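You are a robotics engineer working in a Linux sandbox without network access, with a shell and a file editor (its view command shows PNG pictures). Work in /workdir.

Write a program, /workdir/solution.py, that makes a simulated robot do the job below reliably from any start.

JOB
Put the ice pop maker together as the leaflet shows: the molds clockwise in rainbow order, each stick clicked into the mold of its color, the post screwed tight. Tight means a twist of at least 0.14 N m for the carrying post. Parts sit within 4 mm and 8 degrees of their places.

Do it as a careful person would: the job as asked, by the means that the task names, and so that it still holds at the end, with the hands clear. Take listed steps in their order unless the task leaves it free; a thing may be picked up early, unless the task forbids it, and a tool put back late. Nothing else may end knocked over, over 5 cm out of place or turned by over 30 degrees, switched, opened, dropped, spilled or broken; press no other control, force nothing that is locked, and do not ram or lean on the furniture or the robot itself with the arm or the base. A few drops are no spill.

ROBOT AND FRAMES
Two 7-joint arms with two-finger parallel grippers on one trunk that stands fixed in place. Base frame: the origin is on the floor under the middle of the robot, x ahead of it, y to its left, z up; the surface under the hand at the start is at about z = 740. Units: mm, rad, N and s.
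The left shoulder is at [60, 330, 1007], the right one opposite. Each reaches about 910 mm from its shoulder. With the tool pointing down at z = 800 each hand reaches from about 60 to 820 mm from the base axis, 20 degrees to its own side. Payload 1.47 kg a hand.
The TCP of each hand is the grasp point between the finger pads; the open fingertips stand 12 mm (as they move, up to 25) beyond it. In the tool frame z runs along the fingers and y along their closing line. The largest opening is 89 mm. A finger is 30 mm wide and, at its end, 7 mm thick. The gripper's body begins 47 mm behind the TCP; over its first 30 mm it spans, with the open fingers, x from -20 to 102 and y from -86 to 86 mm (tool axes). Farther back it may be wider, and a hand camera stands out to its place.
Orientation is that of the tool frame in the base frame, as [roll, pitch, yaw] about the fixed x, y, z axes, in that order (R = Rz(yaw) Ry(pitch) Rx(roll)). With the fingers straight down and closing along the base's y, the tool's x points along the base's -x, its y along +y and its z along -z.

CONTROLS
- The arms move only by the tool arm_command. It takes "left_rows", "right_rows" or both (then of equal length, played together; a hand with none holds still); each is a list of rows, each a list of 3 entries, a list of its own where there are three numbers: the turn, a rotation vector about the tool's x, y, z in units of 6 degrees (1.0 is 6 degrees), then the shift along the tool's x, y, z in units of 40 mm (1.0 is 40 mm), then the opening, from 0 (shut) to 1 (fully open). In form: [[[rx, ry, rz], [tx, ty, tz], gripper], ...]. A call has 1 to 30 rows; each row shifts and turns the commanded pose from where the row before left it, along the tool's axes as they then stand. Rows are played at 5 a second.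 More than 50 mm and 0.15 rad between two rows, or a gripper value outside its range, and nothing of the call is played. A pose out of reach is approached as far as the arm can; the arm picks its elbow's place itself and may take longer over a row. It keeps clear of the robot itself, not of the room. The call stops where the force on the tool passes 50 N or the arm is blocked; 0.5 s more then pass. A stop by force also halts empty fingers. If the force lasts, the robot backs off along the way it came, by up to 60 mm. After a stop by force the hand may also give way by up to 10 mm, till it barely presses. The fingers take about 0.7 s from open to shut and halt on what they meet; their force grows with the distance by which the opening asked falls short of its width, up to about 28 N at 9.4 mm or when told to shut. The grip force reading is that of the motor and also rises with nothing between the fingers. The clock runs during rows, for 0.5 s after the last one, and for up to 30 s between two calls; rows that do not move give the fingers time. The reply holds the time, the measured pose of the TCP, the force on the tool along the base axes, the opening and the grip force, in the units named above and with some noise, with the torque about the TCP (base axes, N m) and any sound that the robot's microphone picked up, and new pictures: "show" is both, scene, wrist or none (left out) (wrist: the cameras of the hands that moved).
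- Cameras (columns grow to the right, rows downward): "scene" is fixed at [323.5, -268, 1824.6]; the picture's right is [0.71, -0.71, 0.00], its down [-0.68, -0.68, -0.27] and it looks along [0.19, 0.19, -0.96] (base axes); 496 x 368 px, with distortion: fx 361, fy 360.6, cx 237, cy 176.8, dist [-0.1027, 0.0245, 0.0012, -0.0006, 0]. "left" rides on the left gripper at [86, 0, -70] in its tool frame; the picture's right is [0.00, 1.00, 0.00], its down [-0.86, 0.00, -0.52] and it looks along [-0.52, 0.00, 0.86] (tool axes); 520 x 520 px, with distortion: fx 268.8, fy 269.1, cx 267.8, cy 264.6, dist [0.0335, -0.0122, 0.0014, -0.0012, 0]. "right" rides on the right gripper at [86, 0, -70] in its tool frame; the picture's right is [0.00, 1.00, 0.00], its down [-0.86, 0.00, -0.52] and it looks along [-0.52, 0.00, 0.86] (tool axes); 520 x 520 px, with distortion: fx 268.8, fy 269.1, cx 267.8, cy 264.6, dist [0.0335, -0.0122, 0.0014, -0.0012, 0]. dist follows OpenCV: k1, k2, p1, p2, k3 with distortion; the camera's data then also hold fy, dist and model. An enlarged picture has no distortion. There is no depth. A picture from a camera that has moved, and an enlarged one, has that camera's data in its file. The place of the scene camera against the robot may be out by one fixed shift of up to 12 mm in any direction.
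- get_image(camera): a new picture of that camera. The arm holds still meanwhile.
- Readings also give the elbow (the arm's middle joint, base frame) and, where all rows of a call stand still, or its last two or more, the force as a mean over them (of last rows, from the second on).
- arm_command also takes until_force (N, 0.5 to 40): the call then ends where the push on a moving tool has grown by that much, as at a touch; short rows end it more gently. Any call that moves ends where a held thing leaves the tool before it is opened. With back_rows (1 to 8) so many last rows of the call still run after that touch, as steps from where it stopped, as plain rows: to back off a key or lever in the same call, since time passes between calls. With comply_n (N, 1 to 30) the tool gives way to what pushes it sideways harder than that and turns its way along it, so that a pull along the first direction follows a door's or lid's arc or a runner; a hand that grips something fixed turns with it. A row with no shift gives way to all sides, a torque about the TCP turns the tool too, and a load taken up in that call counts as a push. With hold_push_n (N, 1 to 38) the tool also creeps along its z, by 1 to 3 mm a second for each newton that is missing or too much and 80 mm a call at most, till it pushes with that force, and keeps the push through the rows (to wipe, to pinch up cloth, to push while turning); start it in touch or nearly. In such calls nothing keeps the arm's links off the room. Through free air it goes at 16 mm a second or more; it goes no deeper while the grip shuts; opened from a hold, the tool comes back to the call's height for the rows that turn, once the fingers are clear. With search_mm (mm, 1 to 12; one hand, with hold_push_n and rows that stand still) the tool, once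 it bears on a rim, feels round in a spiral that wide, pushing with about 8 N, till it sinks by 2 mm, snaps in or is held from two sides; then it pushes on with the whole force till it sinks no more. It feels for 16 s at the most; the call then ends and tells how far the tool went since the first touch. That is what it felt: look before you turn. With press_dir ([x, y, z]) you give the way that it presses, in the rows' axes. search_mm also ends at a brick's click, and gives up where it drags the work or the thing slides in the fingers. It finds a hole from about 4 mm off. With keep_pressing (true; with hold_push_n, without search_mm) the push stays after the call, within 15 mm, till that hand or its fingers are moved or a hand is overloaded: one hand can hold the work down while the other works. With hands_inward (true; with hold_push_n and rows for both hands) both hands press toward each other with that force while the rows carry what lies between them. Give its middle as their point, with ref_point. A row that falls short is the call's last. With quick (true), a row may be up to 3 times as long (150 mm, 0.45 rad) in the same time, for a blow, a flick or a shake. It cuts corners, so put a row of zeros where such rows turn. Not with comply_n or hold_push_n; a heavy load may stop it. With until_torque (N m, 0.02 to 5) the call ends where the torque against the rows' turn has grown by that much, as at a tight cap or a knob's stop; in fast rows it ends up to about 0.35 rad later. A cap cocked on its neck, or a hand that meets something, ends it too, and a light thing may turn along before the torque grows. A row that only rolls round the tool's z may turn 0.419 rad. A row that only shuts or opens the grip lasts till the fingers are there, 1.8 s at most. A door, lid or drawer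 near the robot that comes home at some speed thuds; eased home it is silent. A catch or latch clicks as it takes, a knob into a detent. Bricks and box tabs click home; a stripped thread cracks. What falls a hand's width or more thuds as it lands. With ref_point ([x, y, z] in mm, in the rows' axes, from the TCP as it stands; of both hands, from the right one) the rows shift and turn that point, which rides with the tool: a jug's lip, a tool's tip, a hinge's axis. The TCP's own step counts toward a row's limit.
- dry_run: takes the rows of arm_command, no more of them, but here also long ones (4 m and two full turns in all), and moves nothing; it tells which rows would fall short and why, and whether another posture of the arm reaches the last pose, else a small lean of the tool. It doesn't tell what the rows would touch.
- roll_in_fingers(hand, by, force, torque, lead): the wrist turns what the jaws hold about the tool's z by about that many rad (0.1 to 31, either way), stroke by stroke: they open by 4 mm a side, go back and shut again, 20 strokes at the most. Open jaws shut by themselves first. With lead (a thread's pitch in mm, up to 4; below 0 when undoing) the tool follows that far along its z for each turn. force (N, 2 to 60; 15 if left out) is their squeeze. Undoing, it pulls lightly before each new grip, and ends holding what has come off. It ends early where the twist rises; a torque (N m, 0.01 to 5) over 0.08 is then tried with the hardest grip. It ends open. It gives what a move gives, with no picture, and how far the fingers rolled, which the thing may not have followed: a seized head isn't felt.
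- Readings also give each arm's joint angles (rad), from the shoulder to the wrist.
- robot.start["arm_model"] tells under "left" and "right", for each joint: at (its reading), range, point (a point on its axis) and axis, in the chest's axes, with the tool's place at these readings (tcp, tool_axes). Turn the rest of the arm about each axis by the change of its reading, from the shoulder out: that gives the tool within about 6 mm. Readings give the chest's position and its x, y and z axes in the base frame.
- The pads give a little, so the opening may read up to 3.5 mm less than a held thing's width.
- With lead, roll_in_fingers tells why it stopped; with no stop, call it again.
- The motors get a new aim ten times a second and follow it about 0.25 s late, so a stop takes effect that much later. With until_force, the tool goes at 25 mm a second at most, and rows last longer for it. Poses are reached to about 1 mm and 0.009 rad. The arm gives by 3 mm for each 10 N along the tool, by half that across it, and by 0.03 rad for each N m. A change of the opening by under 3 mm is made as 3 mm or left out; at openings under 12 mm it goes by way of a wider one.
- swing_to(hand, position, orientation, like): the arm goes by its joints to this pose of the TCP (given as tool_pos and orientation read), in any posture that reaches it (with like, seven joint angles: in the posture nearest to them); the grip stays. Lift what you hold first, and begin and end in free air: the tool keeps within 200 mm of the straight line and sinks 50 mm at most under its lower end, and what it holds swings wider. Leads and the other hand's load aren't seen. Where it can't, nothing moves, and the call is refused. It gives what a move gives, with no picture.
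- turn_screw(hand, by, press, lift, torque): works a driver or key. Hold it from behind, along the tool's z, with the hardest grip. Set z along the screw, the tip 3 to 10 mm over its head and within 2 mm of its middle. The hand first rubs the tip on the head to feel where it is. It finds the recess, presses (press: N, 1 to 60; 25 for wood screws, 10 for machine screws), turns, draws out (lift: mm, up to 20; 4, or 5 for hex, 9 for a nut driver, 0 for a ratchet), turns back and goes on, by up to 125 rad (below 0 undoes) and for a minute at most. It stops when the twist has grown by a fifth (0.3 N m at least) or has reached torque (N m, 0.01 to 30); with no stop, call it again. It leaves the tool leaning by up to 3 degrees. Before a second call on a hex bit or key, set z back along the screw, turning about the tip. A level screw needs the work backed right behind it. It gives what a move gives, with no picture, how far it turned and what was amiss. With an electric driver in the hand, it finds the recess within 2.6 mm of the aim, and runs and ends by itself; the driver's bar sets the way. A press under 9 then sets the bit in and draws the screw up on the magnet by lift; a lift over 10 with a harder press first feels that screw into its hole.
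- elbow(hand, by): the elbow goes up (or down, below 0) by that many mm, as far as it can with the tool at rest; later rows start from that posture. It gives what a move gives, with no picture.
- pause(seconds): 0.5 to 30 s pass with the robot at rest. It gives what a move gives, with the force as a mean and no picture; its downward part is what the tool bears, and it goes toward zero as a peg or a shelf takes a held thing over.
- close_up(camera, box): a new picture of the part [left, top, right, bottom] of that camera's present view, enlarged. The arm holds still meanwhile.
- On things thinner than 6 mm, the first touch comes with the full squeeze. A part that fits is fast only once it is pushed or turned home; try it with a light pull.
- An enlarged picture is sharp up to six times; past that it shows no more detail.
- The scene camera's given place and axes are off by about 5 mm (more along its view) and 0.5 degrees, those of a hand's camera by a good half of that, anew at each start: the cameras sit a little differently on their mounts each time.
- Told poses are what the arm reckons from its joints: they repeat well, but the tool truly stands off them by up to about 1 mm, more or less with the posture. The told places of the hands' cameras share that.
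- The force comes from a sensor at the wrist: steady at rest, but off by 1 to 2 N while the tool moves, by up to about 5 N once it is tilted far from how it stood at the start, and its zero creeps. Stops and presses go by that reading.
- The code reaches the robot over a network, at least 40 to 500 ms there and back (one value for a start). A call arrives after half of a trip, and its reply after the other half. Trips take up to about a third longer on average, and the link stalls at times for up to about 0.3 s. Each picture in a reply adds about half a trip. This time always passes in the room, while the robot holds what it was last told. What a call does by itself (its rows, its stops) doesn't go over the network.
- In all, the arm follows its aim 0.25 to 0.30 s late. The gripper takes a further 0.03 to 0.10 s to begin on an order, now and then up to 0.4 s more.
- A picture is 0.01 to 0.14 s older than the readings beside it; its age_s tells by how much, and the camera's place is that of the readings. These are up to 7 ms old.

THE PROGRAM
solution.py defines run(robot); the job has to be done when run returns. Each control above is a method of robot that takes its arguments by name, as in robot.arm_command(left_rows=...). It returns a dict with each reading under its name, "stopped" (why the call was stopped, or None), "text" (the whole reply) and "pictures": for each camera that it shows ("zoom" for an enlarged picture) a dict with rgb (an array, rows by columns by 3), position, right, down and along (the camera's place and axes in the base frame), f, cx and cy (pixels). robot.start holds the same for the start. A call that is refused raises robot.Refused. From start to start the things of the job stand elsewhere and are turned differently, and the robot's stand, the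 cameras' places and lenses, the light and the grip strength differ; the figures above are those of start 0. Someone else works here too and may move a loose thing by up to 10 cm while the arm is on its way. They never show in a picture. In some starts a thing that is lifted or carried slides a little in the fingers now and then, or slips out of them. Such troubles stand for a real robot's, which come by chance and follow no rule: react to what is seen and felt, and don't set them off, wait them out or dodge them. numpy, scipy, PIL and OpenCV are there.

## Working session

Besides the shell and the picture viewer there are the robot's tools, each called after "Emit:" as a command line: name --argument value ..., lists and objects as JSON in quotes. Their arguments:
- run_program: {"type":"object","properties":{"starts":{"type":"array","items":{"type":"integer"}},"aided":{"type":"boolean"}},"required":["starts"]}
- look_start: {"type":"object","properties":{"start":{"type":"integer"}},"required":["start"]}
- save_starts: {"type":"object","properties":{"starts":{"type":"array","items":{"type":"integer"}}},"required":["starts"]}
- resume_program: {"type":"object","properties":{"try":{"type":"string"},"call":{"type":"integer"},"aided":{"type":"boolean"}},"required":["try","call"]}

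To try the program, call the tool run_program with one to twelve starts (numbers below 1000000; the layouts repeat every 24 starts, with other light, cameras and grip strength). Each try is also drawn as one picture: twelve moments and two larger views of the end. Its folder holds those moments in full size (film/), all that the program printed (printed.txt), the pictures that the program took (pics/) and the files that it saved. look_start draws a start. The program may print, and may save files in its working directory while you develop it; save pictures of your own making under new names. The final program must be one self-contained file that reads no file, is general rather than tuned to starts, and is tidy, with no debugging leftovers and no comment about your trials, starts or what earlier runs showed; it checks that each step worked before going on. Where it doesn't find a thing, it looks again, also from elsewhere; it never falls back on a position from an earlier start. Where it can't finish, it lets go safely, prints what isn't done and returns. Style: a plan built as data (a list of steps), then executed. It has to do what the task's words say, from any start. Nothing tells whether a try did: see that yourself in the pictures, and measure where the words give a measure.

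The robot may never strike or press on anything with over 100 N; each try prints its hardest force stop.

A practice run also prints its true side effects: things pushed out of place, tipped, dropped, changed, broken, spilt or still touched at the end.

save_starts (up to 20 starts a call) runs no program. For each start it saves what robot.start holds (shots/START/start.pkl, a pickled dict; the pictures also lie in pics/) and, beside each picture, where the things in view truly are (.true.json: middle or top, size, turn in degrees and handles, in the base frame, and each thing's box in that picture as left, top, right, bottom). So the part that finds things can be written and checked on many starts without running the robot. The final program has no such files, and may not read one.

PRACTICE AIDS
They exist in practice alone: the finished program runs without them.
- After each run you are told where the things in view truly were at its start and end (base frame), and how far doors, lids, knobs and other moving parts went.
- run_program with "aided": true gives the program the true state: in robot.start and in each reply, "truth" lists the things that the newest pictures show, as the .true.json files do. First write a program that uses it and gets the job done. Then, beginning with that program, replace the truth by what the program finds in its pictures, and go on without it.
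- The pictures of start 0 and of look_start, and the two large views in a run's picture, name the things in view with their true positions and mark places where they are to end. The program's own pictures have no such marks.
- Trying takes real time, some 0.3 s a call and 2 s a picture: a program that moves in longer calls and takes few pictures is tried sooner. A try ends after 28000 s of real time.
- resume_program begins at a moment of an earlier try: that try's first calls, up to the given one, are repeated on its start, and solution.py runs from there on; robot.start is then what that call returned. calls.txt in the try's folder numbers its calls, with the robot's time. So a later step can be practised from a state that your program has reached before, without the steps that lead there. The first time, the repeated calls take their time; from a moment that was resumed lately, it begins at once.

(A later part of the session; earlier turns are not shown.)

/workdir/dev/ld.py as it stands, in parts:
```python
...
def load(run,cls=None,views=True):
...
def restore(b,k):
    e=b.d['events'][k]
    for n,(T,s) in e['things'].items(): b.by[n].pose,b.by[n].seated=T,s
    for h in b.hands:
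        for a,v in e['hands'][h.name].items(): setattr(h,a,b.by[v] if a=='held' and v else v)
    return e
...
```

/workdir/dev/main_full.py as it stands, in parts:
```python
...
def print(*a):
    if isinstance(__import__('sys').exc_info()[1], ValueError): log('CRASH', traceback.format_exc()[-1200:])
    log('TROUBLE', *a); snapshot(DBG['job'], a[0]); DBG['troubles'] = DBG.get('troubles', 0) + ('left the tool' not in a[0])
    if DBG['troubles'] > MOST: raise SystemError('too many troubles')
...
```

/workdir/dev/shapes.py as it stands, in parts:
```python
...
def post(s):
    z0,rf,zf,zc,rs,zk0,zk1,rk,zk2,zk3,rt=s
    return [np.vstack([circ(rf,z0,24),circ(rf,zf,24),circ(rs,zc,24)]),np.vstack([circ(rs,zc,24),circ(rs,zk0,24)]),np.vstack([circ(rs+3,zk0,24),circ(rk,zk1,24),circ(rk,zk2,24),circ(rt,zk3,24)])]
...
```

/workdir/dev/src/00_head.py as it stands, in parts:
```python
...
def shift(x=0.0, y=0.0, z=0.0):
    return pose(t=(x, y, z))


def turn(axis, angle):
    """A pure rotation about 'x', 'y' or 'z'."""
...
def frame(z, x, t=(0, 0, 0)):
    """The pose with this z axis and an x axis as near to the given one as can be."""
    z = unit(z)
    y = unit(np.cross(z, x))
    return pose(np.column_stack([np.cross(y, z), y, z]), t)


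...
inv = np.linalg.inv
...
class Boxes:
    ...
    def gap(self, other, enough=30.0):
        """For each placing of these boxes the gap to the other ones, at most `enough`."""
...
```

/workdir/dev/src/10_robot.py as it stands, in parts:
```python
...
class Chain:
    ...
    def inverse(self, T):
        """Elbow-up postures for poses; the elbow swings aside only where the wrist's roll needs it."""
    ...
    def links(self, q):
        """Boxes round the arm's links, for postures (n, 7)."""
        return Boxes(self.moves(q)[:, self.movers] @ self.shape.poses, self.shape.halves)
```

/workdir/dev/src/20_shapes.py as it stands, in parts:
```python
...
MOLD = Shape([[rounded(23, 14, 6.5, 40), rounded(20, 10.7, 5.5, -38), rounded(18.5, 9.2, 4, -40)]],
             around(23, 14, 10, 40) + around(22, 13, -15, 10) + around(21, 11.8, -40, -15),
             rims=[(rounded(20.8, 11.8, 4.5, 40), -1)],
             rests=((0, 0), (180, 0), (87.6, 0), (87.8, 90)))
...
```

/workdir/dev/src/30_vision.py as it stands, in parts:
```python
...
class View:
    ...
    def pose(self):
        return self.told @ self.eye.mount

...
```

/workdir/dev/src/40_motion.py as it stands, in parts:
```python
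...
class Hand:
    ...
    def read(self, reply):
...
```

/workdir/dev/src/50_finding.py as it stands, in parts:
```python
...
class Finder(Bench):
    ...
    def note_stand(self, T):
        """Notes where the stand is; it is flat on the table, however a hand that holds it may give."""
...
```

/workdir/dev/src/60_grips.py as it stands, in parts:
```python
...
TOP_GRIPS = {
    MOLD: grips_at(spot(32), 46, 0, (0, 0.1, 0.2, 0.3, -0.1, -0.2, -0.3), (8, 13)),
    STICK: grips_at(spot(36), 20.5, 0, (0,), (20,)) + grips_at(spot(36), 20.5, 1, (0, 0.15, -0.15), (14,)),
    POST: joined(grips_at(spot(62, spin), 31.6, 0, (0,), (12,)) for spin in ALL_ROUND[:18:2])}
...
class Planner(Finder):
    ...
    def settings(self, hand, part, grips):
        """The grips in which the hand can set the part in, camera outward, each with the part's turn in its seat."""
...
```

```bash
cd /workdir; sed -n 1,30p runs/034_start1003/log.txt | cut -c1-220; echo ...; sed -n 128,145p runs/034_start1003/log.txt | cut -c1-250; sed -n 70,140p dev/debug.py; cat dev/src/10_robot.py
```

```text
[  37 #20] find_stand ['0.57 [658.8 109.4]']
[  67 #31] find_stand ['0.39 [655.9 107.5]']
[  92 #42] find_stand ['0.69 [658.  106.9]']
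[  92 #42] find_table (np.float64(1044.0), np.float64(-496.0))
[  92 #42] find_boards ['0.67 [ 633.3 -180. ]', '0.54 [638.5 358.7]']
[  92 #42] find_leaflet ['0.66 [816.8 141.9]']
[  92 #42] survey post [-0.6  1.3  0.6] tilt 87/87; red mold [0.6 1.8 0. ] tilt 0/0; orange mold [ 0.3  1.4 -0. ] tilt 0/0; yellow mold [ 0.4  1.4 -0. ] tilt 0/0; green mold [0.7 2.  0. ] tilt 0/0; blue mold [0.  1.4 1.3
[ 127 #46] located post err [-0.6  1.7  0.2] tilt 87/87 ['18:0.87', '19:0.79']
[ 131 #48] stand True [20] [-0.1 -0.3  0. ] [0. 0. 0.] err [0.7 1.1 0. ] tilt 0/0
[ 131 #48] hold left w50 play7 cost0.2 z27 lean0 [ 0.  0. -1.]
[ 162 #61] stand True [23] [-0.5 -0.   0. ] [ 0.  0. -0.] err [0.6 1.8 0. ] tilt 0/0
[ 162 #61] slid left stand w50 play7 cost0.2 z27 lean0 [  -1.2 -151.1    0. ] [ 0.   0.  28.9]
[ 162 #61] pick post left w14 play7 cost1.0 z-0 lean90 tilt 5
[ 180 #68] pass left w32 play6 cost0.3 z60 lean0 [505.   30.1 856.3]
[ 189 #74] grip left [26, 27] gap 13.6 score  0.59 moved [-0.5  0.2  0.3] [ 1.2  0.1 -0.2] err [0.3 0.6 0.6] tilt 66/66
[ 202 #82] grip right [28, 29] gap 32.0 score  0.74 moved [0.1 0.9 0.2] [1.1 0.1 0.3] err [0.8 0.9 1.5] tilt 68/66
[ 212 #86] stand True [30] [-0.   0.4  0. ] [ 0.  0. -0.] err [0.9 2.  0. ] tilt 0/0
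[ 215 #87] hold left w50 play7 cost1.3 z27 lean36 [ 0.2 -0.5 -0.8]
[ 227 #96] stand True [33, 34] [-0.3 -1.8 -0. ] [ 0.1  0.1 -0.2] err [-0.2  0.1  0. ] tilt 0/0
[ 227 #96] grip right [33, 34] gap 32.0 score  0.77 moved [-0.6 -2.4  0.7] [-2.2  0.2  0.1] err [0.  0.9 0.1] tilt 2/2
[ 235 #99] stopped arm_command stopped in row 9 (right hand): touch
[ 235 #99] lowered 6.2 [-0.4 -0.6  0. ]
[ 356 #116] stopped roll_in_fingers the twist at the wrist rose to the torque asked for
[ 364 #120] stopped arm_command stopped in row 16 (right hand): touch
[ 366 #121] post down True -0.6 err [-0.2  0.3 -0.7] tilt 0/0
[ 375 #127] stand True [35] [0.4 1.1 0. ] [0.  0.  0.1] err [0.8 1.  0. ] tilt 0/0
[ 382 #131] stand True [36] [-0.6 -1.6  0. ] [ 0.   0.  -0.2] err [-0.8  0.4  0. ] tilt 0/0
[ 382 #131] seat post True [35, 36] 0.70 [ 1.2  0.6 -0. ] [ 0.  -0.3 -0. ] err [-0.8  0.4  0. ] tilt 0/0
[ 390 #136] located red mold err [0.3 1.5 0. ] tilt 0/0 ['37:0.75', '38:0.80']
[ 390 #136] pick red mold left w46 play7 cost0.1 z30 lean10 tilt 10
...
[1050 #501] located blue stick err [-0.2  1.1 -0.5] tilt 90/90 ['146:0.83', '147:0.85']
[1050 #501] pick blue stick right w12 play7 cost6.0 z6 lean90 tilt 0
[1068 #508] pass right w14 play7 cost0.9 z-31 lean150 [ 505.7 -128.4  857.3]
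[1070 #510] REFUSED swing_to it found no way there; nothing moved
[1080 #516] grip right [150, 151] gap 8.4 score  0.64 moved [-2.  -4.2  1. ] [-12.5  -1.8  -0.3] err [-1.9  1.  -0.9] tilt 138/136
[1087 #518] stopped arm_command stopped in row 6 (left hand): touch
[1088 #519] TROUBLE click the blue stick into its mold: the left hand touched something on its way
[1100 #525] stand True [152] [0.1 0.3 0. ] [0.  0.  0.2] err [0.4 0.9 0. ] tilt 0/0
[1120 #538] stand True [155] [-0.2  0.5  0. ] [ 0.   0.  -0.1] err [1.4 1.4 0. ] tilt 0/0
[1120 #538] slid left post w32 play7 cost0.0 z60 lean0 [-14.2 -15.5   0. ] [ 0.   0.  -0.1]
[1120 #538] pass right w14 play7 cost0.4 z-31 lean170 [ 503.8 -130.2  857.2]
[1132 #544] grip right [156, 157] gap 8.4 score  0.66 moved [ 1.3  1.  -0.2] [0.4 0.7 1.3] err [-0.3 -0.5 -0. ] tilt 134/133
[1145 #552] grip left [158, 159] gap 14.0 score  0.64 moved [-0.1 -0.6 -0.3] [-0.8  0.2  0.3] err [-0.5  0.5 -0.7] tilt 134/134
[1148 #553] pass left w20 play6 cost0.0 z26 lean0 [505.3  -2.5 999.6]
[1162 #559] grip left [160, 161] gap 14.0 score  0.67 moved [ 1.1 -0.6  0.2] [ 0.1  1.2 -0.4] err [-0.3 -0.8  0.7] tilt 86/86
[1174 #567] grip right [162, 163] gap 18.8 score  0.63 moved [ 0.   0.4 -0.1] [-0.1 -0.2  0.1] err [-0.5 -0.4 -0.3] tilt 86/86
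[1190 #575] stand True [165, 166] [-0.1 -1.8  0. ] [ 0.  0. -0.] err [-0.   0.3  0. ] tilt 0/0
[1190 #575] grip right [165, 166] gap 20.0 score  0.71 moved [0.3 0.1 0.2] [ 0.4 -0.6 -0.9] err [-0.6 -0.3  0.5] tilt 1/1
wrap(Planner, 'choose_pick', lambda s, r, pre, p: log('pick', p.name, r[0].name, desc(r[1]), 'tilt %.0f' % np.degrees(np.arccos(-(p.pose @ r[1].tool)[2, 2]))))
wrap(Finder, 'measure_grip', lambda s, r, pre, h, V: log('grip', h.name, [v.id for v in V], 'gap', h.gap, 'score %s %.2f' % ('' if r else 'FAIL', support(V, h.held.shape, h.held.cue, h.held.pose, s.screens(h.held))), 'moved', delta(inv(pre) @ shift(z=0), inv(h.grip)), terr(h.held)), lambda s, h, V: h.grip)
wrap(Finder, 'follow_stand', lambda s, r, pre, V: log('stand', r, [v.id for v in V], delta(pre, s.stand.pose), terr(s.stand)), lambda s, V: s.stand.pose)
wrap(Job, 'pass_on', lambda *a: None, lambda s, h, g, H: log('pass', h.name, desc(g), H[:3, 3]))
def _cs(s, r, pre, p, V):
    place = s.stand.pose @ p.seat
    T = refine(V, p.shape, p.cue, place, s.screens(p), (6, 4, 2, 1.5), (1, 1, 4, 0.03, 0.03, 0.001) if p is s.post else (2, 2, 3, 0.04, 0.04, 0.1))
    log('seat', p.name, r, [v.id for v in V], '%.2f' % support(V, p.shape, p.cue, T, s.screens(p)), delta(place, T), terr(p, place))
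wrap(Finder, 'check_seat', _cs)
wrap(Job, 'slide_stand', lambda s, r, pre, h, hd, g, m: r and log('slid', h.name, hd.name, desc(g), delta(pre, s.stand.pose)), lambda s, *a: s.stand.pose)
wrap(Job, 'lower', lambda s, r, pre, h, *a: log('lowered', '%.1f' % r, h.force))
wrap(Job, 'feel_way_in', lambda s, r, pre, h, *a: log('FELT', '%.1f' % r, h.force, delta(pre, h.pose), DBG['reply']['text'][:200].split('\n')[0]), lambda s, h, *a: h.pose)
wrap(Finder, 'place_for', lambda s, r, pre, p, V: p in s.sticks and log('mold at', delta(s.stand.pose @ p.seat, r), terr(s.molds[s.sticks.index(p)], r @ inv(STICK_IN_MOLD))))
wrap(Job, 'watchers', lambda s, r, pre, h: len(r) < 2 and log('NO WATCHER'))
wrap(Job, 'post_is_down', lambda s, r, pre, h: log('post down', r, '%.1f' % DBG['touch'], terr(s.post, s.stand.pose @ s.post.seat)))
wrap(Job, 'put_down', lambda *a: None, lambda s, h: log('PUT DOWN', h.held.name))
wrap(Job, 'take', lambda *a: None, lambda s, h, t, g: log('hold', h.name, desc(g), (t.pose @ g.tool)[:3, 2]) if t is s.stand else None)
def snapshot(b, why):
    DBG['events'].append(dict(why=str(why), call=DBG['n'], things={t.name: (t.pose, t.seated) for t in [b.stand] + b.parts},
                              hands={h.name: dict(joints=h.joints, gap=h.gap, pose=h.pose, grip=h.grip, width=h.width, held=h.held and h.held.name) for h in b.hands}))
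_go = Bench.go
def go(self, hand, T):
    DBG['goal'] = (hand.name, T)
    try: _go(self, hand, T)
    except Trouble as e:
        if 'no clear way' in str(e): snapshot(self, 'go'); DBG['events'][-1]['goal'] = (hand.name, T)
        raise
Bench.go = go


# ---------------------------------------------------------------- the robot's shape and reach

FULL_GAP = 89.0
CAMERA = frame((-0.517, 0, 0.856), (0, 1, 0), (86, 0, -70))


def tip_reach(gap):
    """How far the fingertips stand beyond the TCP at this opening."""
    return np.sqrt(55 ** 2 - (gap / 2 - 9) ** 2) - 30


def finger_boxes(gap):
    y, tip = gap / 2, tip_reach(gap)
    finger = Boxes.spanning((-16, 16, y, y + 7, tip - 41, tip), (-8, 8, y, y + 13, tip - 41, tip - 10),
                            (-15, 15, y + 1, y + 15.5, -47, tip - 40))
    finger += Boxes([shift(0, y + 20, tip - 54) @ turn('x', -0.8)], [(10, 15, 7)])
    knuckle = np.interp(gap, (0, 18, 44, 89), (51, 60, 70, 86)), np.interp(gap, (0, 18, 44, 89), (-35, -36, -43, -50))
    finger += Boxes.spanning((-7, 7, y + 20, knuckle[0], -85, knuckle[1]))
    return finger + finger.at(turn('z', np.pi))


BODY = (Boxes.spanning((-21, 27, -56, 56, -82, -44), (-34, 36, -52, 52, -150, -82), (-40, 40, -46, 46, -190, -150),
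                       (-58, -30, -24, 24, -120, -81))
        + Boxes([CAMERA @ shift(z=-13), shift(60, 0, -108) @ turn('y', -0.58)], [(15, 15, 14), (30, 5, 5)]))


def gripper_boxes(gap):
    return finger_boxes(gap) + BODY


def own_screens(gap):
    """The parts of a gripper that are in its own camera's way."""
    return (finger_boxes(gap) + Boxes(BODY.poses[:2], BODY.halves[:2])).grown(1.5)


def axis_turns(axis, angles):
    """Rotation matrices about one axis for an array of angles."""
    k = np.array([[0, -axis[2], axis[1]], [axis[2], 0, -axis[0]], [-axis[1], axis[0], 0]])
    a = angles[:, None, None]
    return np.eye(3) + np.sin(a) * k + (1 - np.cos(a)) * (k @ k)


# The arm with its upper arm upright, its forearm level and its tool down: for each box the last joint
# that moves it, and its span from the shoulder (ahead, outward, up).
SQUARE = (0, 0, 0, np.pi / 2, 0, np.pi / 2, 0)
LINKS = ((1, (-50, 50, -135, 48, -50, 200)), (2, (-45, 100, -55, 62, 195, 340)), (3, (10, 115, 45, 122, 250, 350)),
         (3, (70, 178, 45, 122, 300, 413)), (3, (95, 280, -45, 50, 326, 415)), (4, (255, 436, 30, 100, 330, 411)),
         (5, (353, 513, -62, 62, 329, 412)), (5, (429, 513, -42, 42, 270, 330)))


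class Chain:
    """Kinematics of one arm, from the model that the robot tells."""

    def __init__(self, start, hand):
        model = start['arm_model'][hand]
        chest = pose(np.array(start['chest axes'], float).T, start['chest position'])
        self.zero = np.array(model['at'], float)
        self.low, self.high = np.array(model['range'], float).T
        self.points = placed(chest, model['point'])
        self.axes = np.array([unit(chest[:3, :3] @ a) for a in model['axis']])
        self.tool = chest @ frame(model['tool_axes'][2], model['tool_axes'][0], model['tcp'])
        self.shoulder = self.points[1]
        outward = np.sign(self.shoulder[1])
        spans = np.array([span for _, span in LINKS]) * (1, 1, outward, outward, 1, 1)
        square = Boxes.spanning(*spans).at(pose(chest[:3, :3], self.shoulder))
        self.movers = [joint for joint, _ in LINKS]
        self.shape = Boxes(inv(self.moves(SQUARE)[0, self.movers]) @ square.poses, square.halves)

    def moves(self, q):
        """For postures (n, 7): how the link after each joint is moved from where the model tells it."""
        q = np.atleast_2d(q)
        T = np.tile(np.eye(4), (len(q), 7, 1, 1))
        for i, (point, axis) in enumerate(zip(self.points, self.axes)):
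            T[:, i, :3, :3] = axis_turns(axis, q[:, i] - self.zero[i])
            T[:, i, :3, 3] = point - T[:, i, :3, :3] @ point
            if i:
                T[:, i] = T[:, i - 1] @ T[:, i]
        return T

    def forward(self, q):
        """For postures (n, 7): the tool's poses, a point on each joint's axis, and these axes."""
        T = self.moves(q)
        points, axes = ((T[..., :3, :3] @ vectors[..., None])[..., 0] for vectors in (self.points, self.axes))
        return T[:, 6] @ self.tool, points + T[..., :3, 3], axes

    def solve(self, T, swivel):
        """Postures with the given third joint angle, and whether they reach the poses with room to spare."""
        p, z = T[:, :3, 3], T[:, :3, 2]
        wrist = p - 240 * z - self.shoulder
        q = np.tile([0, 0.2, swivel, 1.5, 0, 1.2, 0], (len(T), 1))
        q[:, 0] = np.arctan2(wrist[:, 1], wrist[:, 0]) * np.sign(self.axes[0, 2]) - 0.7 * swivel
        free = [0, 1, 3, 4, 5]
        for _ in range(16):
            tool, points, axes = self.forward(q)
            miss = np.hstack([p - tool[:, :3, 3], 250 * (z - tool[:, :3, 2])])
            J = np.concatenate([np.cross(axes, tool[:, None, :3, 3] - points),
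                                250 * np.cross(axes, tool[:, None, :3, 2])], 2)[:, free]
            step = np.linalg.solve(J @ J.transpose(0, 2, 1) + 200 * np.eye(5), J @ miss[..., None])[..., 0]
            q[:, free] += step / np.maximum(1, np.abs(step).max(1, keepdims=True) / 0.4)
            q[:, 3] = np.clip(q[:, 3], 0.4, 2.9)
        tool, _, axes = self.forward(q)
        x, wanted = tool[:, :3, 0], T[:, :3, 0]
        q[:, 6] = np.arctan2((np.cross(x, wanted) * axes[:, 6]).sum(1), (x * wanted).sum(1))
        ok = (np.linalg.norm(p - tool[:, :3, 3], axis=1) < 1.5) & (np.linalg.norm(z - tool[:, :3, 2], axis=1) < 0.01)
        ok &= ((q > self.low + 0.12) & (q < self.high - 0.12)).all(1) & (q[:, 3] > 0.62) & (q[:, 3] < 2.7)
        return q, ok & (np.abs(q[:, 4]) < 1.7) & (q[:, 5] > 0.3)

    def inverse(self, T):
        """Elbow-up postures for poses; the elbow swings aside only where the wrist's roll needs it."""
        T = np.reshape(T, (-1, 4, 4))
        q, ok = self.solve(T, 0.0)
        for swivel in (0.4, -0.4, 0.8, -0.8):
            again = np.nonzero(~ok & (np.abs(q[:, 6]) > 2.8))[0]
            if len(again):
                other, good = self.solve(T[again], swivel)
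                q[again[good]], ok[again[good]] = other[good], True
        return q, ok

    def links(self, q):
        """Boxes round the arm's links, for postures (n, 7)."""
        return Boxes(self.moves(q)[:, self.movers] @ self.shape.poses, self.shape.halves)
```

```bash
cd /workdir; cat > dev/t9.py <<'E'
exec(open('dev/ld.py').read())
b=load('034_start1003')
e=restore(b,0)
for h in b.hands: h.held=None; h.joints=h.rest
g=b.by['green mold']
for p in b.parts: p.seated=p.name in ('post','red mold','orange mold','yellow mold'); p.pose=None if not p.seated else p.pose
b.post.done=True
for name,(x,y) in [('s',(489,75)),('s',(500,75)),('s',(480,75)),('s',(470,0)),('s',(490,0)),('s',(490,-75)),('s',(490,120))]:
    row=[]
    for ang in range(120,241,10):
        b.note_stand(shift(x,y))
        a0=np.arctan2(*(b.stand.pose@g.seat)[[1,0],3]-np.array([y,x]))
        b.note_stand(shift(x,y)@turn('z',np.radians(ang)-a0))
        g.pose=shift(655,268,789)@turn('z',np.radians(-107))
        row.append('%d:%d/%d'%(ang,len(b.settings(b.left,g,TOP_GRIPS[MOLD])),len(b.settings(b.right,g,TOP_GRIPS[MOLD]))))
    print(x,y,' '.join(row))
E
python3 dev/t9.py
```

```text
489 75 120:18/18 130:16/18 140:10/18 150:0/18 160:14/18 170:18/18 180:18/18 190:18/18 200:18/18 210:18/18 220:18/0 230:18/18 240:18/18
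500 75 120:18/18 130:18/18 140:12/18 150:0/18 160:14/18 170:18/18 180:18/18 190:18/18 200:18/18 210:18/18 220:18/0 230:18/18 240:18/18
480 75 120:18/18 130:16/18 140:8/18 150:0/18 160:14/18 170:18/18 180:18/18 190:18/18 200:18/18 210:18/18 220:18/0 230:18/12 240:18/18
470 0 120:18/18 130:14/18 140:0/18 150:12/18 160:18/18 170:18/18 180:18/18 190:18/18 200:18/18 210:18/4 220:18/0 230:18/14 240:18/18
490 0 120:18/18 130:16/18 140:0/18 150:14/18 160:18/18 170:18/18 180:18/18 190:18/18 200:18/18 210:18/0 220:18/0 230:18/16 240:18/18
490 -75 120:18/18 130:18/18 140:18/18 150:18/18 160:18/18 170:18/18 180:18/18 190:18/18 200:18/14 210:18/0 220:18/8 230:18/16 240:18/18
490 120 120:18/18 130:18/18 140:14/18 150:2/18 160:4/18 170:14/18 180:18/18 190:18/18 200:18/18 210:18/18 220:18/18 230:18/8 240:18/18
```

```bash
cd /workdir; cat > dev/t9.py <<'E'
exec(open('dev/ld.py').read())
np.set_printoptions(precision=2)
b=load('034_start1003')
e=restore(b,0)
for h in b.hands: h.held=None; h.joints=h.rest
g=b.by['green mold']
for p in b.parts: p.seated=p.name in ('post','red mold','orange mold','yellow mold'); p.pose=None if not p.seated else p.pose
b.post.done=True
print(b.left.chain.low,b.left.chain.high)
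x,y=489,75
for h,angs in ((b.left,range(138,166,3)),(b.right,range(208,232,3))):
  for ang in angs:
        b.note_stand(shift(x,y))
        a0=np.arctan2(*(b.stand.pose@g.seat)[[1,0],3]-np.array([y,x]))
        b.note_stand(shift(x,y)@turn('z',np.radians(ang)-a0))
        g.pose=shift(655,268,789)@turn('z',np.radians(-107))
        gr=[(k,s) for k in TOP_GRIPS[MOLD][:1] for s in (0,np.pi) if (turn('z',s)@k.tool)[1,0]>0.8][0]
        T=b.stand.pose@g.seat@turn('z',gr[1])@gr[0].tool
        q,ok=h.chain.inverse(np.array([shift(z=70)@T,T]))
        w=np.array([b.stand.pose@g.seat@inv(shift(z=g.seat[2,3]))@frame((0,-0.15,-1),(0,1,0),(0,0,z)) for z in (95,200)])
        print(h.name,ang,len(b.settings(h,g,TOP_GRIPS[MOLD])),ok,q[:,[2,6]].ravel(),h.chain.links(q).gap(b.walls,110),h.chain.inverse(w)[1])
E
python3 dev/t9.py; grep -n "POCKETS =" -A3 dev/src/*.py
```

```text
[-3.05 -2.02 -3.05 -0.05 -3.05 -1.66 -3.05] [3.05 2.06 3.05 3.16 3.05 3.11 3.05]
left 138 14 [ True  True] [0.   2.92 0.   2.92] [110. 110.] [ True  True]
left 141 8 [False  True] [ 0.    2.98 -0.4   2.93] [110. 110.] [ True  True]
left 144 0 [False  True] [ 0.    3.04 -0.8   2.91] [110. 110.] [False  True]
left 147 0 [False False] [0.  3.1 0.  3.1] [110. 110.] [False  True]
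left 150 0 [False False] [ 0.   -3.13  0.   -3.13] [110. 110.] [False False]
left 153 0 [False False] [ 0.   -3.07  0.   -3.07] [110. 110.] [False  True]
left 156 4 [False  True] [ 0.   -3.01  0.8  -2.88] [110. 110.] [ True  True]
left 159 10 [ True  True] [-0.8  -2.93  0.4  -2.9 ] [110. 110.] [ True  True]
left 162 14 [ True  True] [ 0.   -2.89  0.   -2.89] [110. 110.] [ True  True]
left 165 14 [ True  True] [ 0.   -2.83  0.   -2.83] [110. 110.] [ True  True]
right 208 18 [ True  True] [ 0.   -2.84  0.   -2.84] [88.66 86.38] [ True  True]
right 211 18 [ True  True] [ 0.  -2.9  0.  -2.9] [88.78 86.49] [ True  True]
right 214 18 [ True  True] [ 0.4  -2.87  0.4  -2.82] [97.38 96.25] [ True  True]
right 217 18 [ True  True] [ 0.4  -2.93  0.4  -2.88] [97.63 96.51] [ True  True]
right 220 0 [ True  True] [ 0.8  -2.87  0.8  -2.76] [88.23 86.91] [ True False]
right 223 0 [ True  True] [ 0.8  -2.92  0.8  -2.82] [87.16 85.67] [ True False]
right 226 8 [ True  True] [-0.8   2.88  0.8  -2.88] [97.1  84.49] [ True False]
right 229 12 [ True  True] [-0.8   2.82 -0.4   2.89] [96.82 86.28] [ True  True]
dev/src/20_shapes.py:43:POCKETS = [turn('z', -k * 2 * np.pi / 5) @ shift(y=59) for k in range(5)]
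dev/src/20_shapes.py-44-POCKET_FLOOR, POCKET_TOP, BOSS_TOP, STUD_TOP = 8.0, 34.0, 20.0, 32.0
dev/src/20_shapes.py-45-STICK_IN_MOLD = shift(z=34.5)
dev/src/20_shapes.py-46-POCKET_BOXES = sum((around(25.2, 16.2, POCKET_FLOOR, POCKET_TOP).at(p) for p in POCKETS), Boxes())
```

```bash
cd /workdir; paste <(sed -n 44,110p runs/033_start1003/calls.txt) <(sed -n 44,110p runs/034_start1003/calls.txt) | column -t | awk '{print $1,$2,$4,"|",$6,$8}' | column -c 200; ls runs/033_start1003/pics | sed -n 36,80p | tr '\n' ' '
```

```text
047_zoom.png 049_zoom.json 049_zoom.png 052_zoom.json 052_zoom.png 054_zoom.json 054_zoom.png 057_zoom.json 057_zoom.png 059_zoom.json 059_zoom.png 061_zoom.json 061_zoom.png 065_left.json 065_left.png 072_zoom.json 072_zoom.png 074_zoom.json 074_zoom.png 077_zoom.json 077_zoom.png 078_left.json 078_left.png 080_zoom.json 080_zoom.png 084_left.json 084_left.png 086_left.json 086_left.png 095_zoom.json 095_zoom.png 099_left.json 099_left.png 101_left.json 101_left.png 109_zoom.json 109_zoom.png 111_zoom.json 111_zoom.png 119_zoom.json 119_zoom.png 120_zoom.json 120_zoom.png 126_zoom.json 126_zoom.png bash: column: command not found
bash: column: command not found
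```

```bash
cd /workdir; cat dev/src/40_motion.py
```

```text
# ---------------------------------------------------------------- moving and looking

# Waypoints beside a pose: how far up, how far back toward the shoulder, and how far the tool leans away from it.
DETOURS = ((60, 0, 0), (135, 0, 0), (210, 0, 0), (135, 40, 0), (60, 70, 0), (170, 100, 0), (135, 0, 0.5), (200, 0, 0.7))
STEPS_PER_RAD = (18, 18, 12, 14, 8, 8, 4)  # how finely a way is checked, for each joint


class Thing:
    """A thing of the job. Its pose is None while it is not known; its seat is its place in the stand's frame."""

    def __init__(self, name, shape, cue):
        self.name, self.shape, self.cue = name, shape, cue
        self.pose = self.seat = None
        self.seated = self.done = False

    @property
    def boxes(self):
        return self.shape.boxes.at(self.pose)

    @property
    def points(self):
        return placed(self.pose, self.shape.points[::5])


class Hand:
    """An arm's state. While it holds a thing, `grip` is the tool's pose in that thing's frame."""

    def __init__(self, start, name):
        self.name, self.side = name, 1 if name == 'left' else -1
        self.chain, self.eye = Chain(start, name), Eye()
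        self.held = self.grip = self.width = self.other = None
        self.opening = FULL_GAP
        self.read(start)

    @property
    def rest(self):
        """Where the hand waits; with a load it stays lower and farther in from the table's edge."""
        x, y, z = (470, 325, 1010) if self.held else (330, 350, 1080)
        return shift(x, self.side * y, z) @ turn('z', np.pi) @ DOWN

    def read(self, reply):
        def reading(key):
            return np.array(reply[f'{self.name}_{key}'], float)
        self.pose = pose(Rot.from_euler('xyz', reading('orientation')).as_matrix(), reading('tool_pos'))
        self.joints, self.gap = reading('joint angles'), float(reading('finger_gap'))
        self.force = reading('force')
        if self.held:
            self.held.pose = self.pose @ inv(self.grip)

    def tool_boxes(self):
        """The gripper and its load, in the tool's frame."""
        return gripper_boxes(self.gap) + (self.held.shape.boxes.at(inv(self.grip)) if self.held else Boxes())

    def arm_boxes(self, gripper=None):
        links = self.chain.links(self.joints)
        return Boxes(links.poses[0], links.halves) + (gripper or gripper_boxes(self.gap)).at(self.pose)

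    def boxes_at(self, T, gripper=gripper_boxes(FULL_GAP)):
        """The room that the arm takes with its tool at a pose, with a margin."""
        links = self.chain.links(self.chain.inverse(T)[0])
        return (Boxes(links.poses[0], links.halves) + gripper.at(T)).grown(30)


class Bench:
    """The robot at its table: what is known to stand there, and how to move and look among it."""

    def __init__(self, robot):
        self.robot = robot
        self.hands = self.left, self.right = [Hand(robot.start, name) for name in HANDS]
        self.left.other, self.right.other = self.right, self.left
        self.stand, self.post = Thing('stand', STAND, 'white'), Thing('post', POST, 'dark')
        self.molds = [Thing(f'{color} mold', MOLD, color) for color in RAINBOW]
        self.sticks = [Thing(f'{color} stick', STICK, color) for color in RAINBOW]
        self.parts = [self.post] + self.molds + self.sticks
        self.post.seat = shift(z=BOSS_TOP + 74)
        for mold, stick, pocket in zip(self.molds, self.sticks, POCKETS):
            mold.seat = pocket @ shift(z=POCKET_FLOOR + 40)
            stick.seat = mold.seat @ STICK_IN_MOLD
        # Till the room is seen, the arms keep high over the table and close in on the right.
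        self.table = TABLE.at(shift(z=140)) + TABLE + Boxes.spanning((740, 1300, -900, 900, TABLE_Z, 1010))
        self.walls = Boxes.spanning((-500, 1300, -1500, -495, 0, 2000))
        self.plates = self.troughs = self.pegs = self.leaflet = self.cloth = Boxes()
        self.snaps = 0

    def call(self, control, **arguments):
        reply = getattr(self.robot, control)(**arguments)
        for hand in self.hands:
            if f'{hand.name}_tool_pos' in reply:
                hand.read(reply)
        self.snaps += 'snap' in reply['text'].partition('heard:')[2].partition('\n')[0]
        return reply

    def clutter(self, *but):
        """All that stands up from the table, but for the given things."""
        things = [t.boxes for t in [self.stand] + self.parts if t.pose is not None and t not in but]
        return sum(things, self.troughs + self.pegs + self.leaflet)

    def riders(self):
        return [part for part in self.parts if part.seated]

    def obstacles(self, *but):
        return self.clutter(*but) + self.table + self.plates + self.cloth

    def screens(self, thing):
        return self.clutter(thing).grown(-0.5)

    def gaps(self, hand, q):
        """For postures of an arm, its gaps to the walls, to the things and to the other arm, which counts as nearer."""
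        tool, links = hand.tool_boxes().at(hand.chain.forward(q)[0]), hand.chain.links(q)
        things, arm = self.obstacles(hand.held), hand.other.arm_boxes()
        return np.array([(tool + links).gap(self.walls), tool.gap(things), links.gap(things),
                         tool.gap(arm, 45) - 15, links.gap(arm, 60) - 30])

    def room(self, hand, q):
        return self.gaps(hand, q).min()

    def ways(self, hand, T, goal):
        """Lists of postures that lead to the goal, the short ones first."""
        def postures(poses):
            q, ok = hand.chain.inverse(np.array(poses))
            return [[posture] for posture in q[ok]]

        def beside(P):
            inward = unit((hand.chain.shoulder - P[:3, 3]) * (1, 1, 0))
            return [pose(Rot.from_rotvec(lean * np.cross(UP, inward)).as_matrix() @ P[:3, :3],
                         P[:3, 3] + UP * up + inward * back) for up, back, lean in DETOURS] + [P @ shift(z=-80)]
        firsts, lasts = postures(beside(hand.pose) + [hand.rest]), postures(beside(T) + [shift(z=80) @ hand.rest])
        middles = [a + b for a in firsts + [[]] for b in lasts + [[]]]
        middles += [[q, np.r_[q[:6], goal[6]]] for q, in firsts] + [[np.r_[q[:6], hand.joints[6]], q] for q, in lasts]
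        if abs(hand.joints[2]) > 0.5:  # an elbow that is swung far aside may have to come up first
            upright, square = hand.joints * (1, 0, 1, 1, 0, 1, 1), np.r_[SQUARE[:6], hand.joints[6] / 2]
            middles += [[upright], [square], [upright, square]]
        ways = [[hand.joints] + middle + [goal] for middle in middles]
        return sorted(ways, key=lambda way: np.abs(np.diff(way, axis=0)).max(1).sum() + 0.4 * len(way))

    def is_clear(self, hand, way, margin):
        """Whether a way keeps its distance. Near its ends it may be as tight as these are; to the walls, all along."""
        q = np.vstack([np.linspace(a, b, int(np.abs(b - a) @ STEPS_PER_RAD) + 2) for a, b in zip(way, way[1:])])
        gaps, tool = self.gaps(hand, q), hand.chain.forward(q)[0][:, :3, 3]
        rise = np.array([[0], [0.1], [0.1], [0.1], [0.1]])
        needed = np.min([gaps[:, [k]] - 2 + rise * np.linalg.norm(tool - tool[k], axis=1) for k in (0, -1)], axis=0)
        return (gaps > np.minimum(needed, margin)).all()

    def swing(self, hand, goal):
        """Goes by the joints to a posture, in stages where the tool would stray or sink, or one swing is refused."""
        tool = hand.chain.forward(np.linspace(hand.joints, goal, 9))[0]
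        path, middle = tool[:, :3, 3], (hand.joints + goal) / 2
        stray = np.linalg.norm(path - np.linspace(path[0], path[-1], 9), axis=1).max()
        if stray < 160 and path[:, 2].min() > min(path[0, 2], path[-1, 2]) - 35:
            try:
                reply = self.call('swing_to', hand=hand.name, position=path[-1].tolist(), like=goal.tolist(),
                                  orientation=Rot.from_matrix(tool[-1, :3, :3]).as_euler('xyz').tolist())
            except self.robot.Refused:
                if np.abs(goal - hand.joints).max() < 0.8:
                    raise
            else:
                if reply['stopped']:
                    raise Trouble(f"the {hand.name} arm was stopped: {reply['stopped']}")
                return
        self.swing(hand, middle)
        self.swing(hand, goal)

    def travel(self, hand, T, margin=18):
        """Takes the hand through free air to a pose. Tells whether there was a way."""
        goals, ok = hand.chain.inverse(T)
        ways = self.ways(hand, T, goals[0]) if ok[0] and hand.chain.links(goals).gap(self.walls)[0] > 15 else ()
        clear = (way[1:] for way in ways if self.is_clear(hand, [hand.joints] + way[1:], margin))
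        for way in itertools.islice(clear, 4):
            try:
                for q in way:
                    self.swing(hand, q)
                return True
            except self.robot.Refused:
                continue
        return False

    def go(self, hand, T):
        if not (self.travel(hand, T) or self.travel(hand, T, 10)):
            raise Trouble(f'there is no clear way for the {hand.name} hand')

    def withdraw(self, hand):
        """Takes the hand to its rest, and tells whether there was a way."""
        return apart(hand.pose, hand.rest)[0] < 20 or self.travel(hand, hand.rest)

    def park(self, hand):
        """Takes the hand to its rest; the other one makes way if need be."""
        if not self.withdraw(hand):
            if hand.other.held is not self.stand:
                self.withdraw(hand.other)
            self.go(hand, hand.rest)

    def glide(self, hand, T, stride=30.0, still=0, **options):
        """Moves the tool in a straight line, by at most `stride` mm a row, with some still rows after it."""
        step = inv(hand.pose) @ T
        distance, angle = apart(hand.pose, T)
        count = int(np.clip(np.ceil(max(distance / stride, angle / 0.1)), 1, 30 - still))
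        spin = Rot.from_matrix(step[:3, :3]).as_rotvec() / count
        rows = [[(spin / np.radians(6)).tolist(), (Rot.from_rotvec(-k * spin).apply(step[:3, 3]) / count / 40).tolist()]
                for k in range(count)]
        return self.play(hand, rows + [[[0, 0, 0], [0, 0, 0]]] * still, **options)

    def back_off(self, hand, distance, **options):
        """Draws the hand back along its fingers, as far as the walls leave room for the arm."""
        poses = hand.pose @ np.array([shift(z=-back) for back in np.linspace(0, distance, 6)])
        gaps = hand.chain.links(hand.chain.solve(poses, hand.joints[2])[0]).gap(self.walls)
        self.glide(hand, poses[gaps > min(gaps[0] - 2, 10)][-1], 18, **options)

    def play(self, hand, rows, **options):
        rows = [row + [hand.opening / FULL_GAP] for row in rows]
        return self.call('arm_command', **{f'{hand.name}_rows': rows}, **options)

    def set_fingers(self, hand, opening):
        hand.opening = float(np.clip(opening, 0, FULL_GAP))
        return self.play(hand, [[[0, 0, 0], [0, 0, 0]]] * 2)

    def look(self, hand, focus=None):
        """A picture of the hand's camera; with points to focus on, an enlarged one of these."""
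        if focus is None:
            picture = self.call('get_image', camera=hand.name)['pictures'][hand.name]
        else:
            lens = self.robot.start['pictures'][hand.name]
            seen = placed(inv(hand.pose @ CAMERA), focus)
            pixels = (lens['cx'], lens['cy']) + lens['f'] * seen[:, :2] / np.maximum(seen[:, 2:], 30)
            full = len(lens['rgb'])
            size = int(np.clip(np.ptp(pixels, axis=0).max() + 40, full / 4, full))
            corner = np.clip((pixels.min(0) + pixels.max(0) - size) / 2, 0, full - size).astype(int).tolist()
            box = corner + [c + size for c in corner]
            picture = self.call('close_up', camera=hand.name, box=box)['pictures']['zoom']
        return View(picture, hand.eye, own_screens(hand.gap).at(hand.pose) + hand.other.arm_boxes().grown(1.5))

    def find_view(self, hand, points, distance, earlier, screens, aims=None, rolled=0.15, spread=0.75, axis=(0, 0, 0)):
        """Takes the camera to where it adds most to the earlier views of the points. Tells whether it got anywhere.

        New lines of sight count up to the angle `spread`, and so do new rolls of the camera, by the share `rolled`.
        With an `axis` along which the points are to be measured, lines of sight count as far as they run across it."""
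        if not hand.held and hand.gap < FULL_GAP - 15 and self.room(hand, hand.joints) > 25:
            self.set_fingers(hand, FULL_GAP)
        rays = [-UP] + [(turn('z', a) @ turn('y', tilt))[:3, :3] @ -UP
                        for tilt in np.arange(0.35, spread, 0.35) for a in np.arange(8) * np.pi / 4]
        spots = [frame(ray, (1, 0, 0), aim - distance * ray) for aim in aims or [points.mean(0)] for ray in rays]
        rolls = np.array([turn('z', a) @ turn('x', -0.12) for a in np.arange(8) * np.pi / 4])
        cameras = (np.array(spots)[:, None] @ rolls).reshape(-1, 4, 4)
        tools = cameras @ inv(CAMERA)
        q, ok = hand.chain.inverse(tools)
        if not ok.any():
            return False
        in_view = np.repeat([~screens.hide(spot[:3, 3], points) for spot in spots], len(rolls), axis=0)[ok]
        cameras, tools, q = cameras[ok], tools[ok], q[ok]
        seen = (points - cameras[:, None, :3, 3]) @ cameras[:, :3, :3]
        in_view &= np.abs(seen[..., :2]).max(2) < 0.85 * seen[..., 2]
        in_view &= np.linalg.norm(seen, axis=2) < 1.45 * distance
        in_view &= ~own_screens(hand.gap).at(inv(CAMERA)).hide(np.zeros(3), seen.reshape(-1, 3)).reshape(in_view.shape)
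        sights = unit(points - cameras[:, None, :3, 3])
        worth = np.full(in_view.shape, 2.0)
        for view in earlier:
            angles = np.linalg.norm(sights - unit(points - view.pose[:3, 3]), axis=2)
            roll = np.linalg.norm(cameras[:, :3, 0] - view.pose[:3, 0], axis=1)[:, None]
            new = (1 - rolled) * np.minimum(angles / spread, 1) + rolled * roll / 2
            worth = np.where(view.shows(points, screens), np.minimum(worth, new), worth)
        gain = (worth * in_view * (1 - (sights @ axis) ** 2)).mean(1)
        for k in np.argsort(0.06 * np.abs(q - hand.joints).max(1) - gain / gain.max(initial=1e-6))[:80]:
            arm = hand.tool_boxes().at(tools[[k]]) + hand.chain.links(q[k])
            if self.room(hand, q[k]) > 22 and arm.gap(screens)[0] > 28 and self.travel(hand, tools[k]):
                return True
        return False

    def go_to_view(self, hand, points, distance, *more):
        if not any(self.find_view(hand, points, distance + extra, *more) for extra in (0, 70, -40)):
            raise Trouble(f'the {hand.name} camera cannot get a view')
```

```bash
cd /workdir; for r in 033 034; do sed -n 44,104p runs/${r}_start1003/calls.txt | awk '{printf "%s:%s ",$1,substr($4,1,5)} END{print ""}'; done; python3 - <<'E'
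import json,glob,numpy as np,cv2
for f in sorted(glob.glob('runs/033_start1003/pics/0[5-9]*.json')):
    d=json.load(open(f)); print(f[-14:],np.round(d['position']),np.round(d['along'],2))
E
```

```text
44:close 45:swing 46:close 47:swing 48:close 49:swing 50:arm_c 51:get_i 52:arm_c 53:arm_c 54:swing 55:arm_c 56:swing 57:close 58:swing 59:close 60:swing 61:close 62:get_i 63:swing 64:close 65:swing 66:arm_c 67:get_i 68:arm_c 69:get_i 70:arm_c 71:arm_c 72:arm_c 73:arm_c 74:arm_c 75:arm_c 76:swing 77:close 78:swing 79:arm_c 80:get_i 81:arm_c 82:get_i 83:arm_c 84:arm_c 85:swing 86:swing 87:swing 88:arm_c 89:close 90:close 91:arm_c 92:arm_c 93:arm_c 94:arm_c 95:arm_c 96:arm_c 97:close 98:close 99:swing 100:swing 101:swing 102:swing 103:close 104:swing 
44:close 45:swing 46:close 47:swing 48:close 49:swing 50:arm_c 51:get_i 52:arm_c 53:get_i 54:arm_c 55:arm_c 56:arm_c 57:arm_c 58:arm_c 59:arm_c 60:swing 61:close 62:swing 63:arm_c 64:get_i 65:arm_c 66:get_i 67:arm_c 68:arm_c 69:swing 70:swing 71:swing 72:arm_c 73:close 74:close 75:arm_c 76:arm_c 77:arm_c 78:arm_c 79:arm_c 80:arm_c 81:close 82:close 83:swing 84:swing 85:swing 86:close 87:swing 88:swing 89:arm_c 90:get_i 91:arm_c 92:get_i 93:arm_c 94:swing 95:close 96:close 97:arm_c 98:arm_c 99:arm_c 100:roll_ 101:arm_c 102:roll_ 103:arm_c 104:roll_ 
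/052_zoom.json [ 659.  106. 1020.] [-0.09  0.08 -0.99]
/054_zoom.json [ 658.  206. 1032.] [-0.12 -0.34 -0.93]
/057_zoom.json [702. 514. 991.] [-0.12  0.   -0.99]
/059_zoom.json [700. 362. 936.] [-0.    0.73 -0.68]
/061_zoom.json [ 659.    3. 1051.] [-0.    0.45 -0.89]
/065_left.json [635. 101. 919.] [ 0.5   0.11 -0.86]
/072_zoom.json [702. 514. 989.] [-0.12  0.   -0.99]
/074_zoom.json [700. 362. 935.] [-0.    0.73 -0.68]
/077_zoom.json [ 660.    3. 1051.] [-0.01  0.45 -0.89]
/078_left.json [ 660.    3. 1051.] [-0.01  0.45 -0.89]
/080_zoom.json [832. 182. 999.] [-0.56 -0.43 -0.71]
/084_left.json [717.  35. 918.] [-0.47  0.21 -0.85]
/086_left.json [717.  36. 850.] [-0.47  0.21 -0.86]
/095_zoom.json [ 523.  208. 1051.] [-0.36 -0.23 -0.91]
/099_left.json [790. 514. 914.] [-0.46 -0.   -0.89]
```

```bash
cd /workdir; python3 - <<'E'
import cv2,numpy as np
ims=[cv2.resize(cv2.imread('runs/033_start1003/pics/'+n+'.png'),(400,400)) for n in ('061_zoom','065_left','077_zoom','078_left')]
cv2.imwrite('v/x.png',np.hstack(ims))
E
```

```text
(no output)
```

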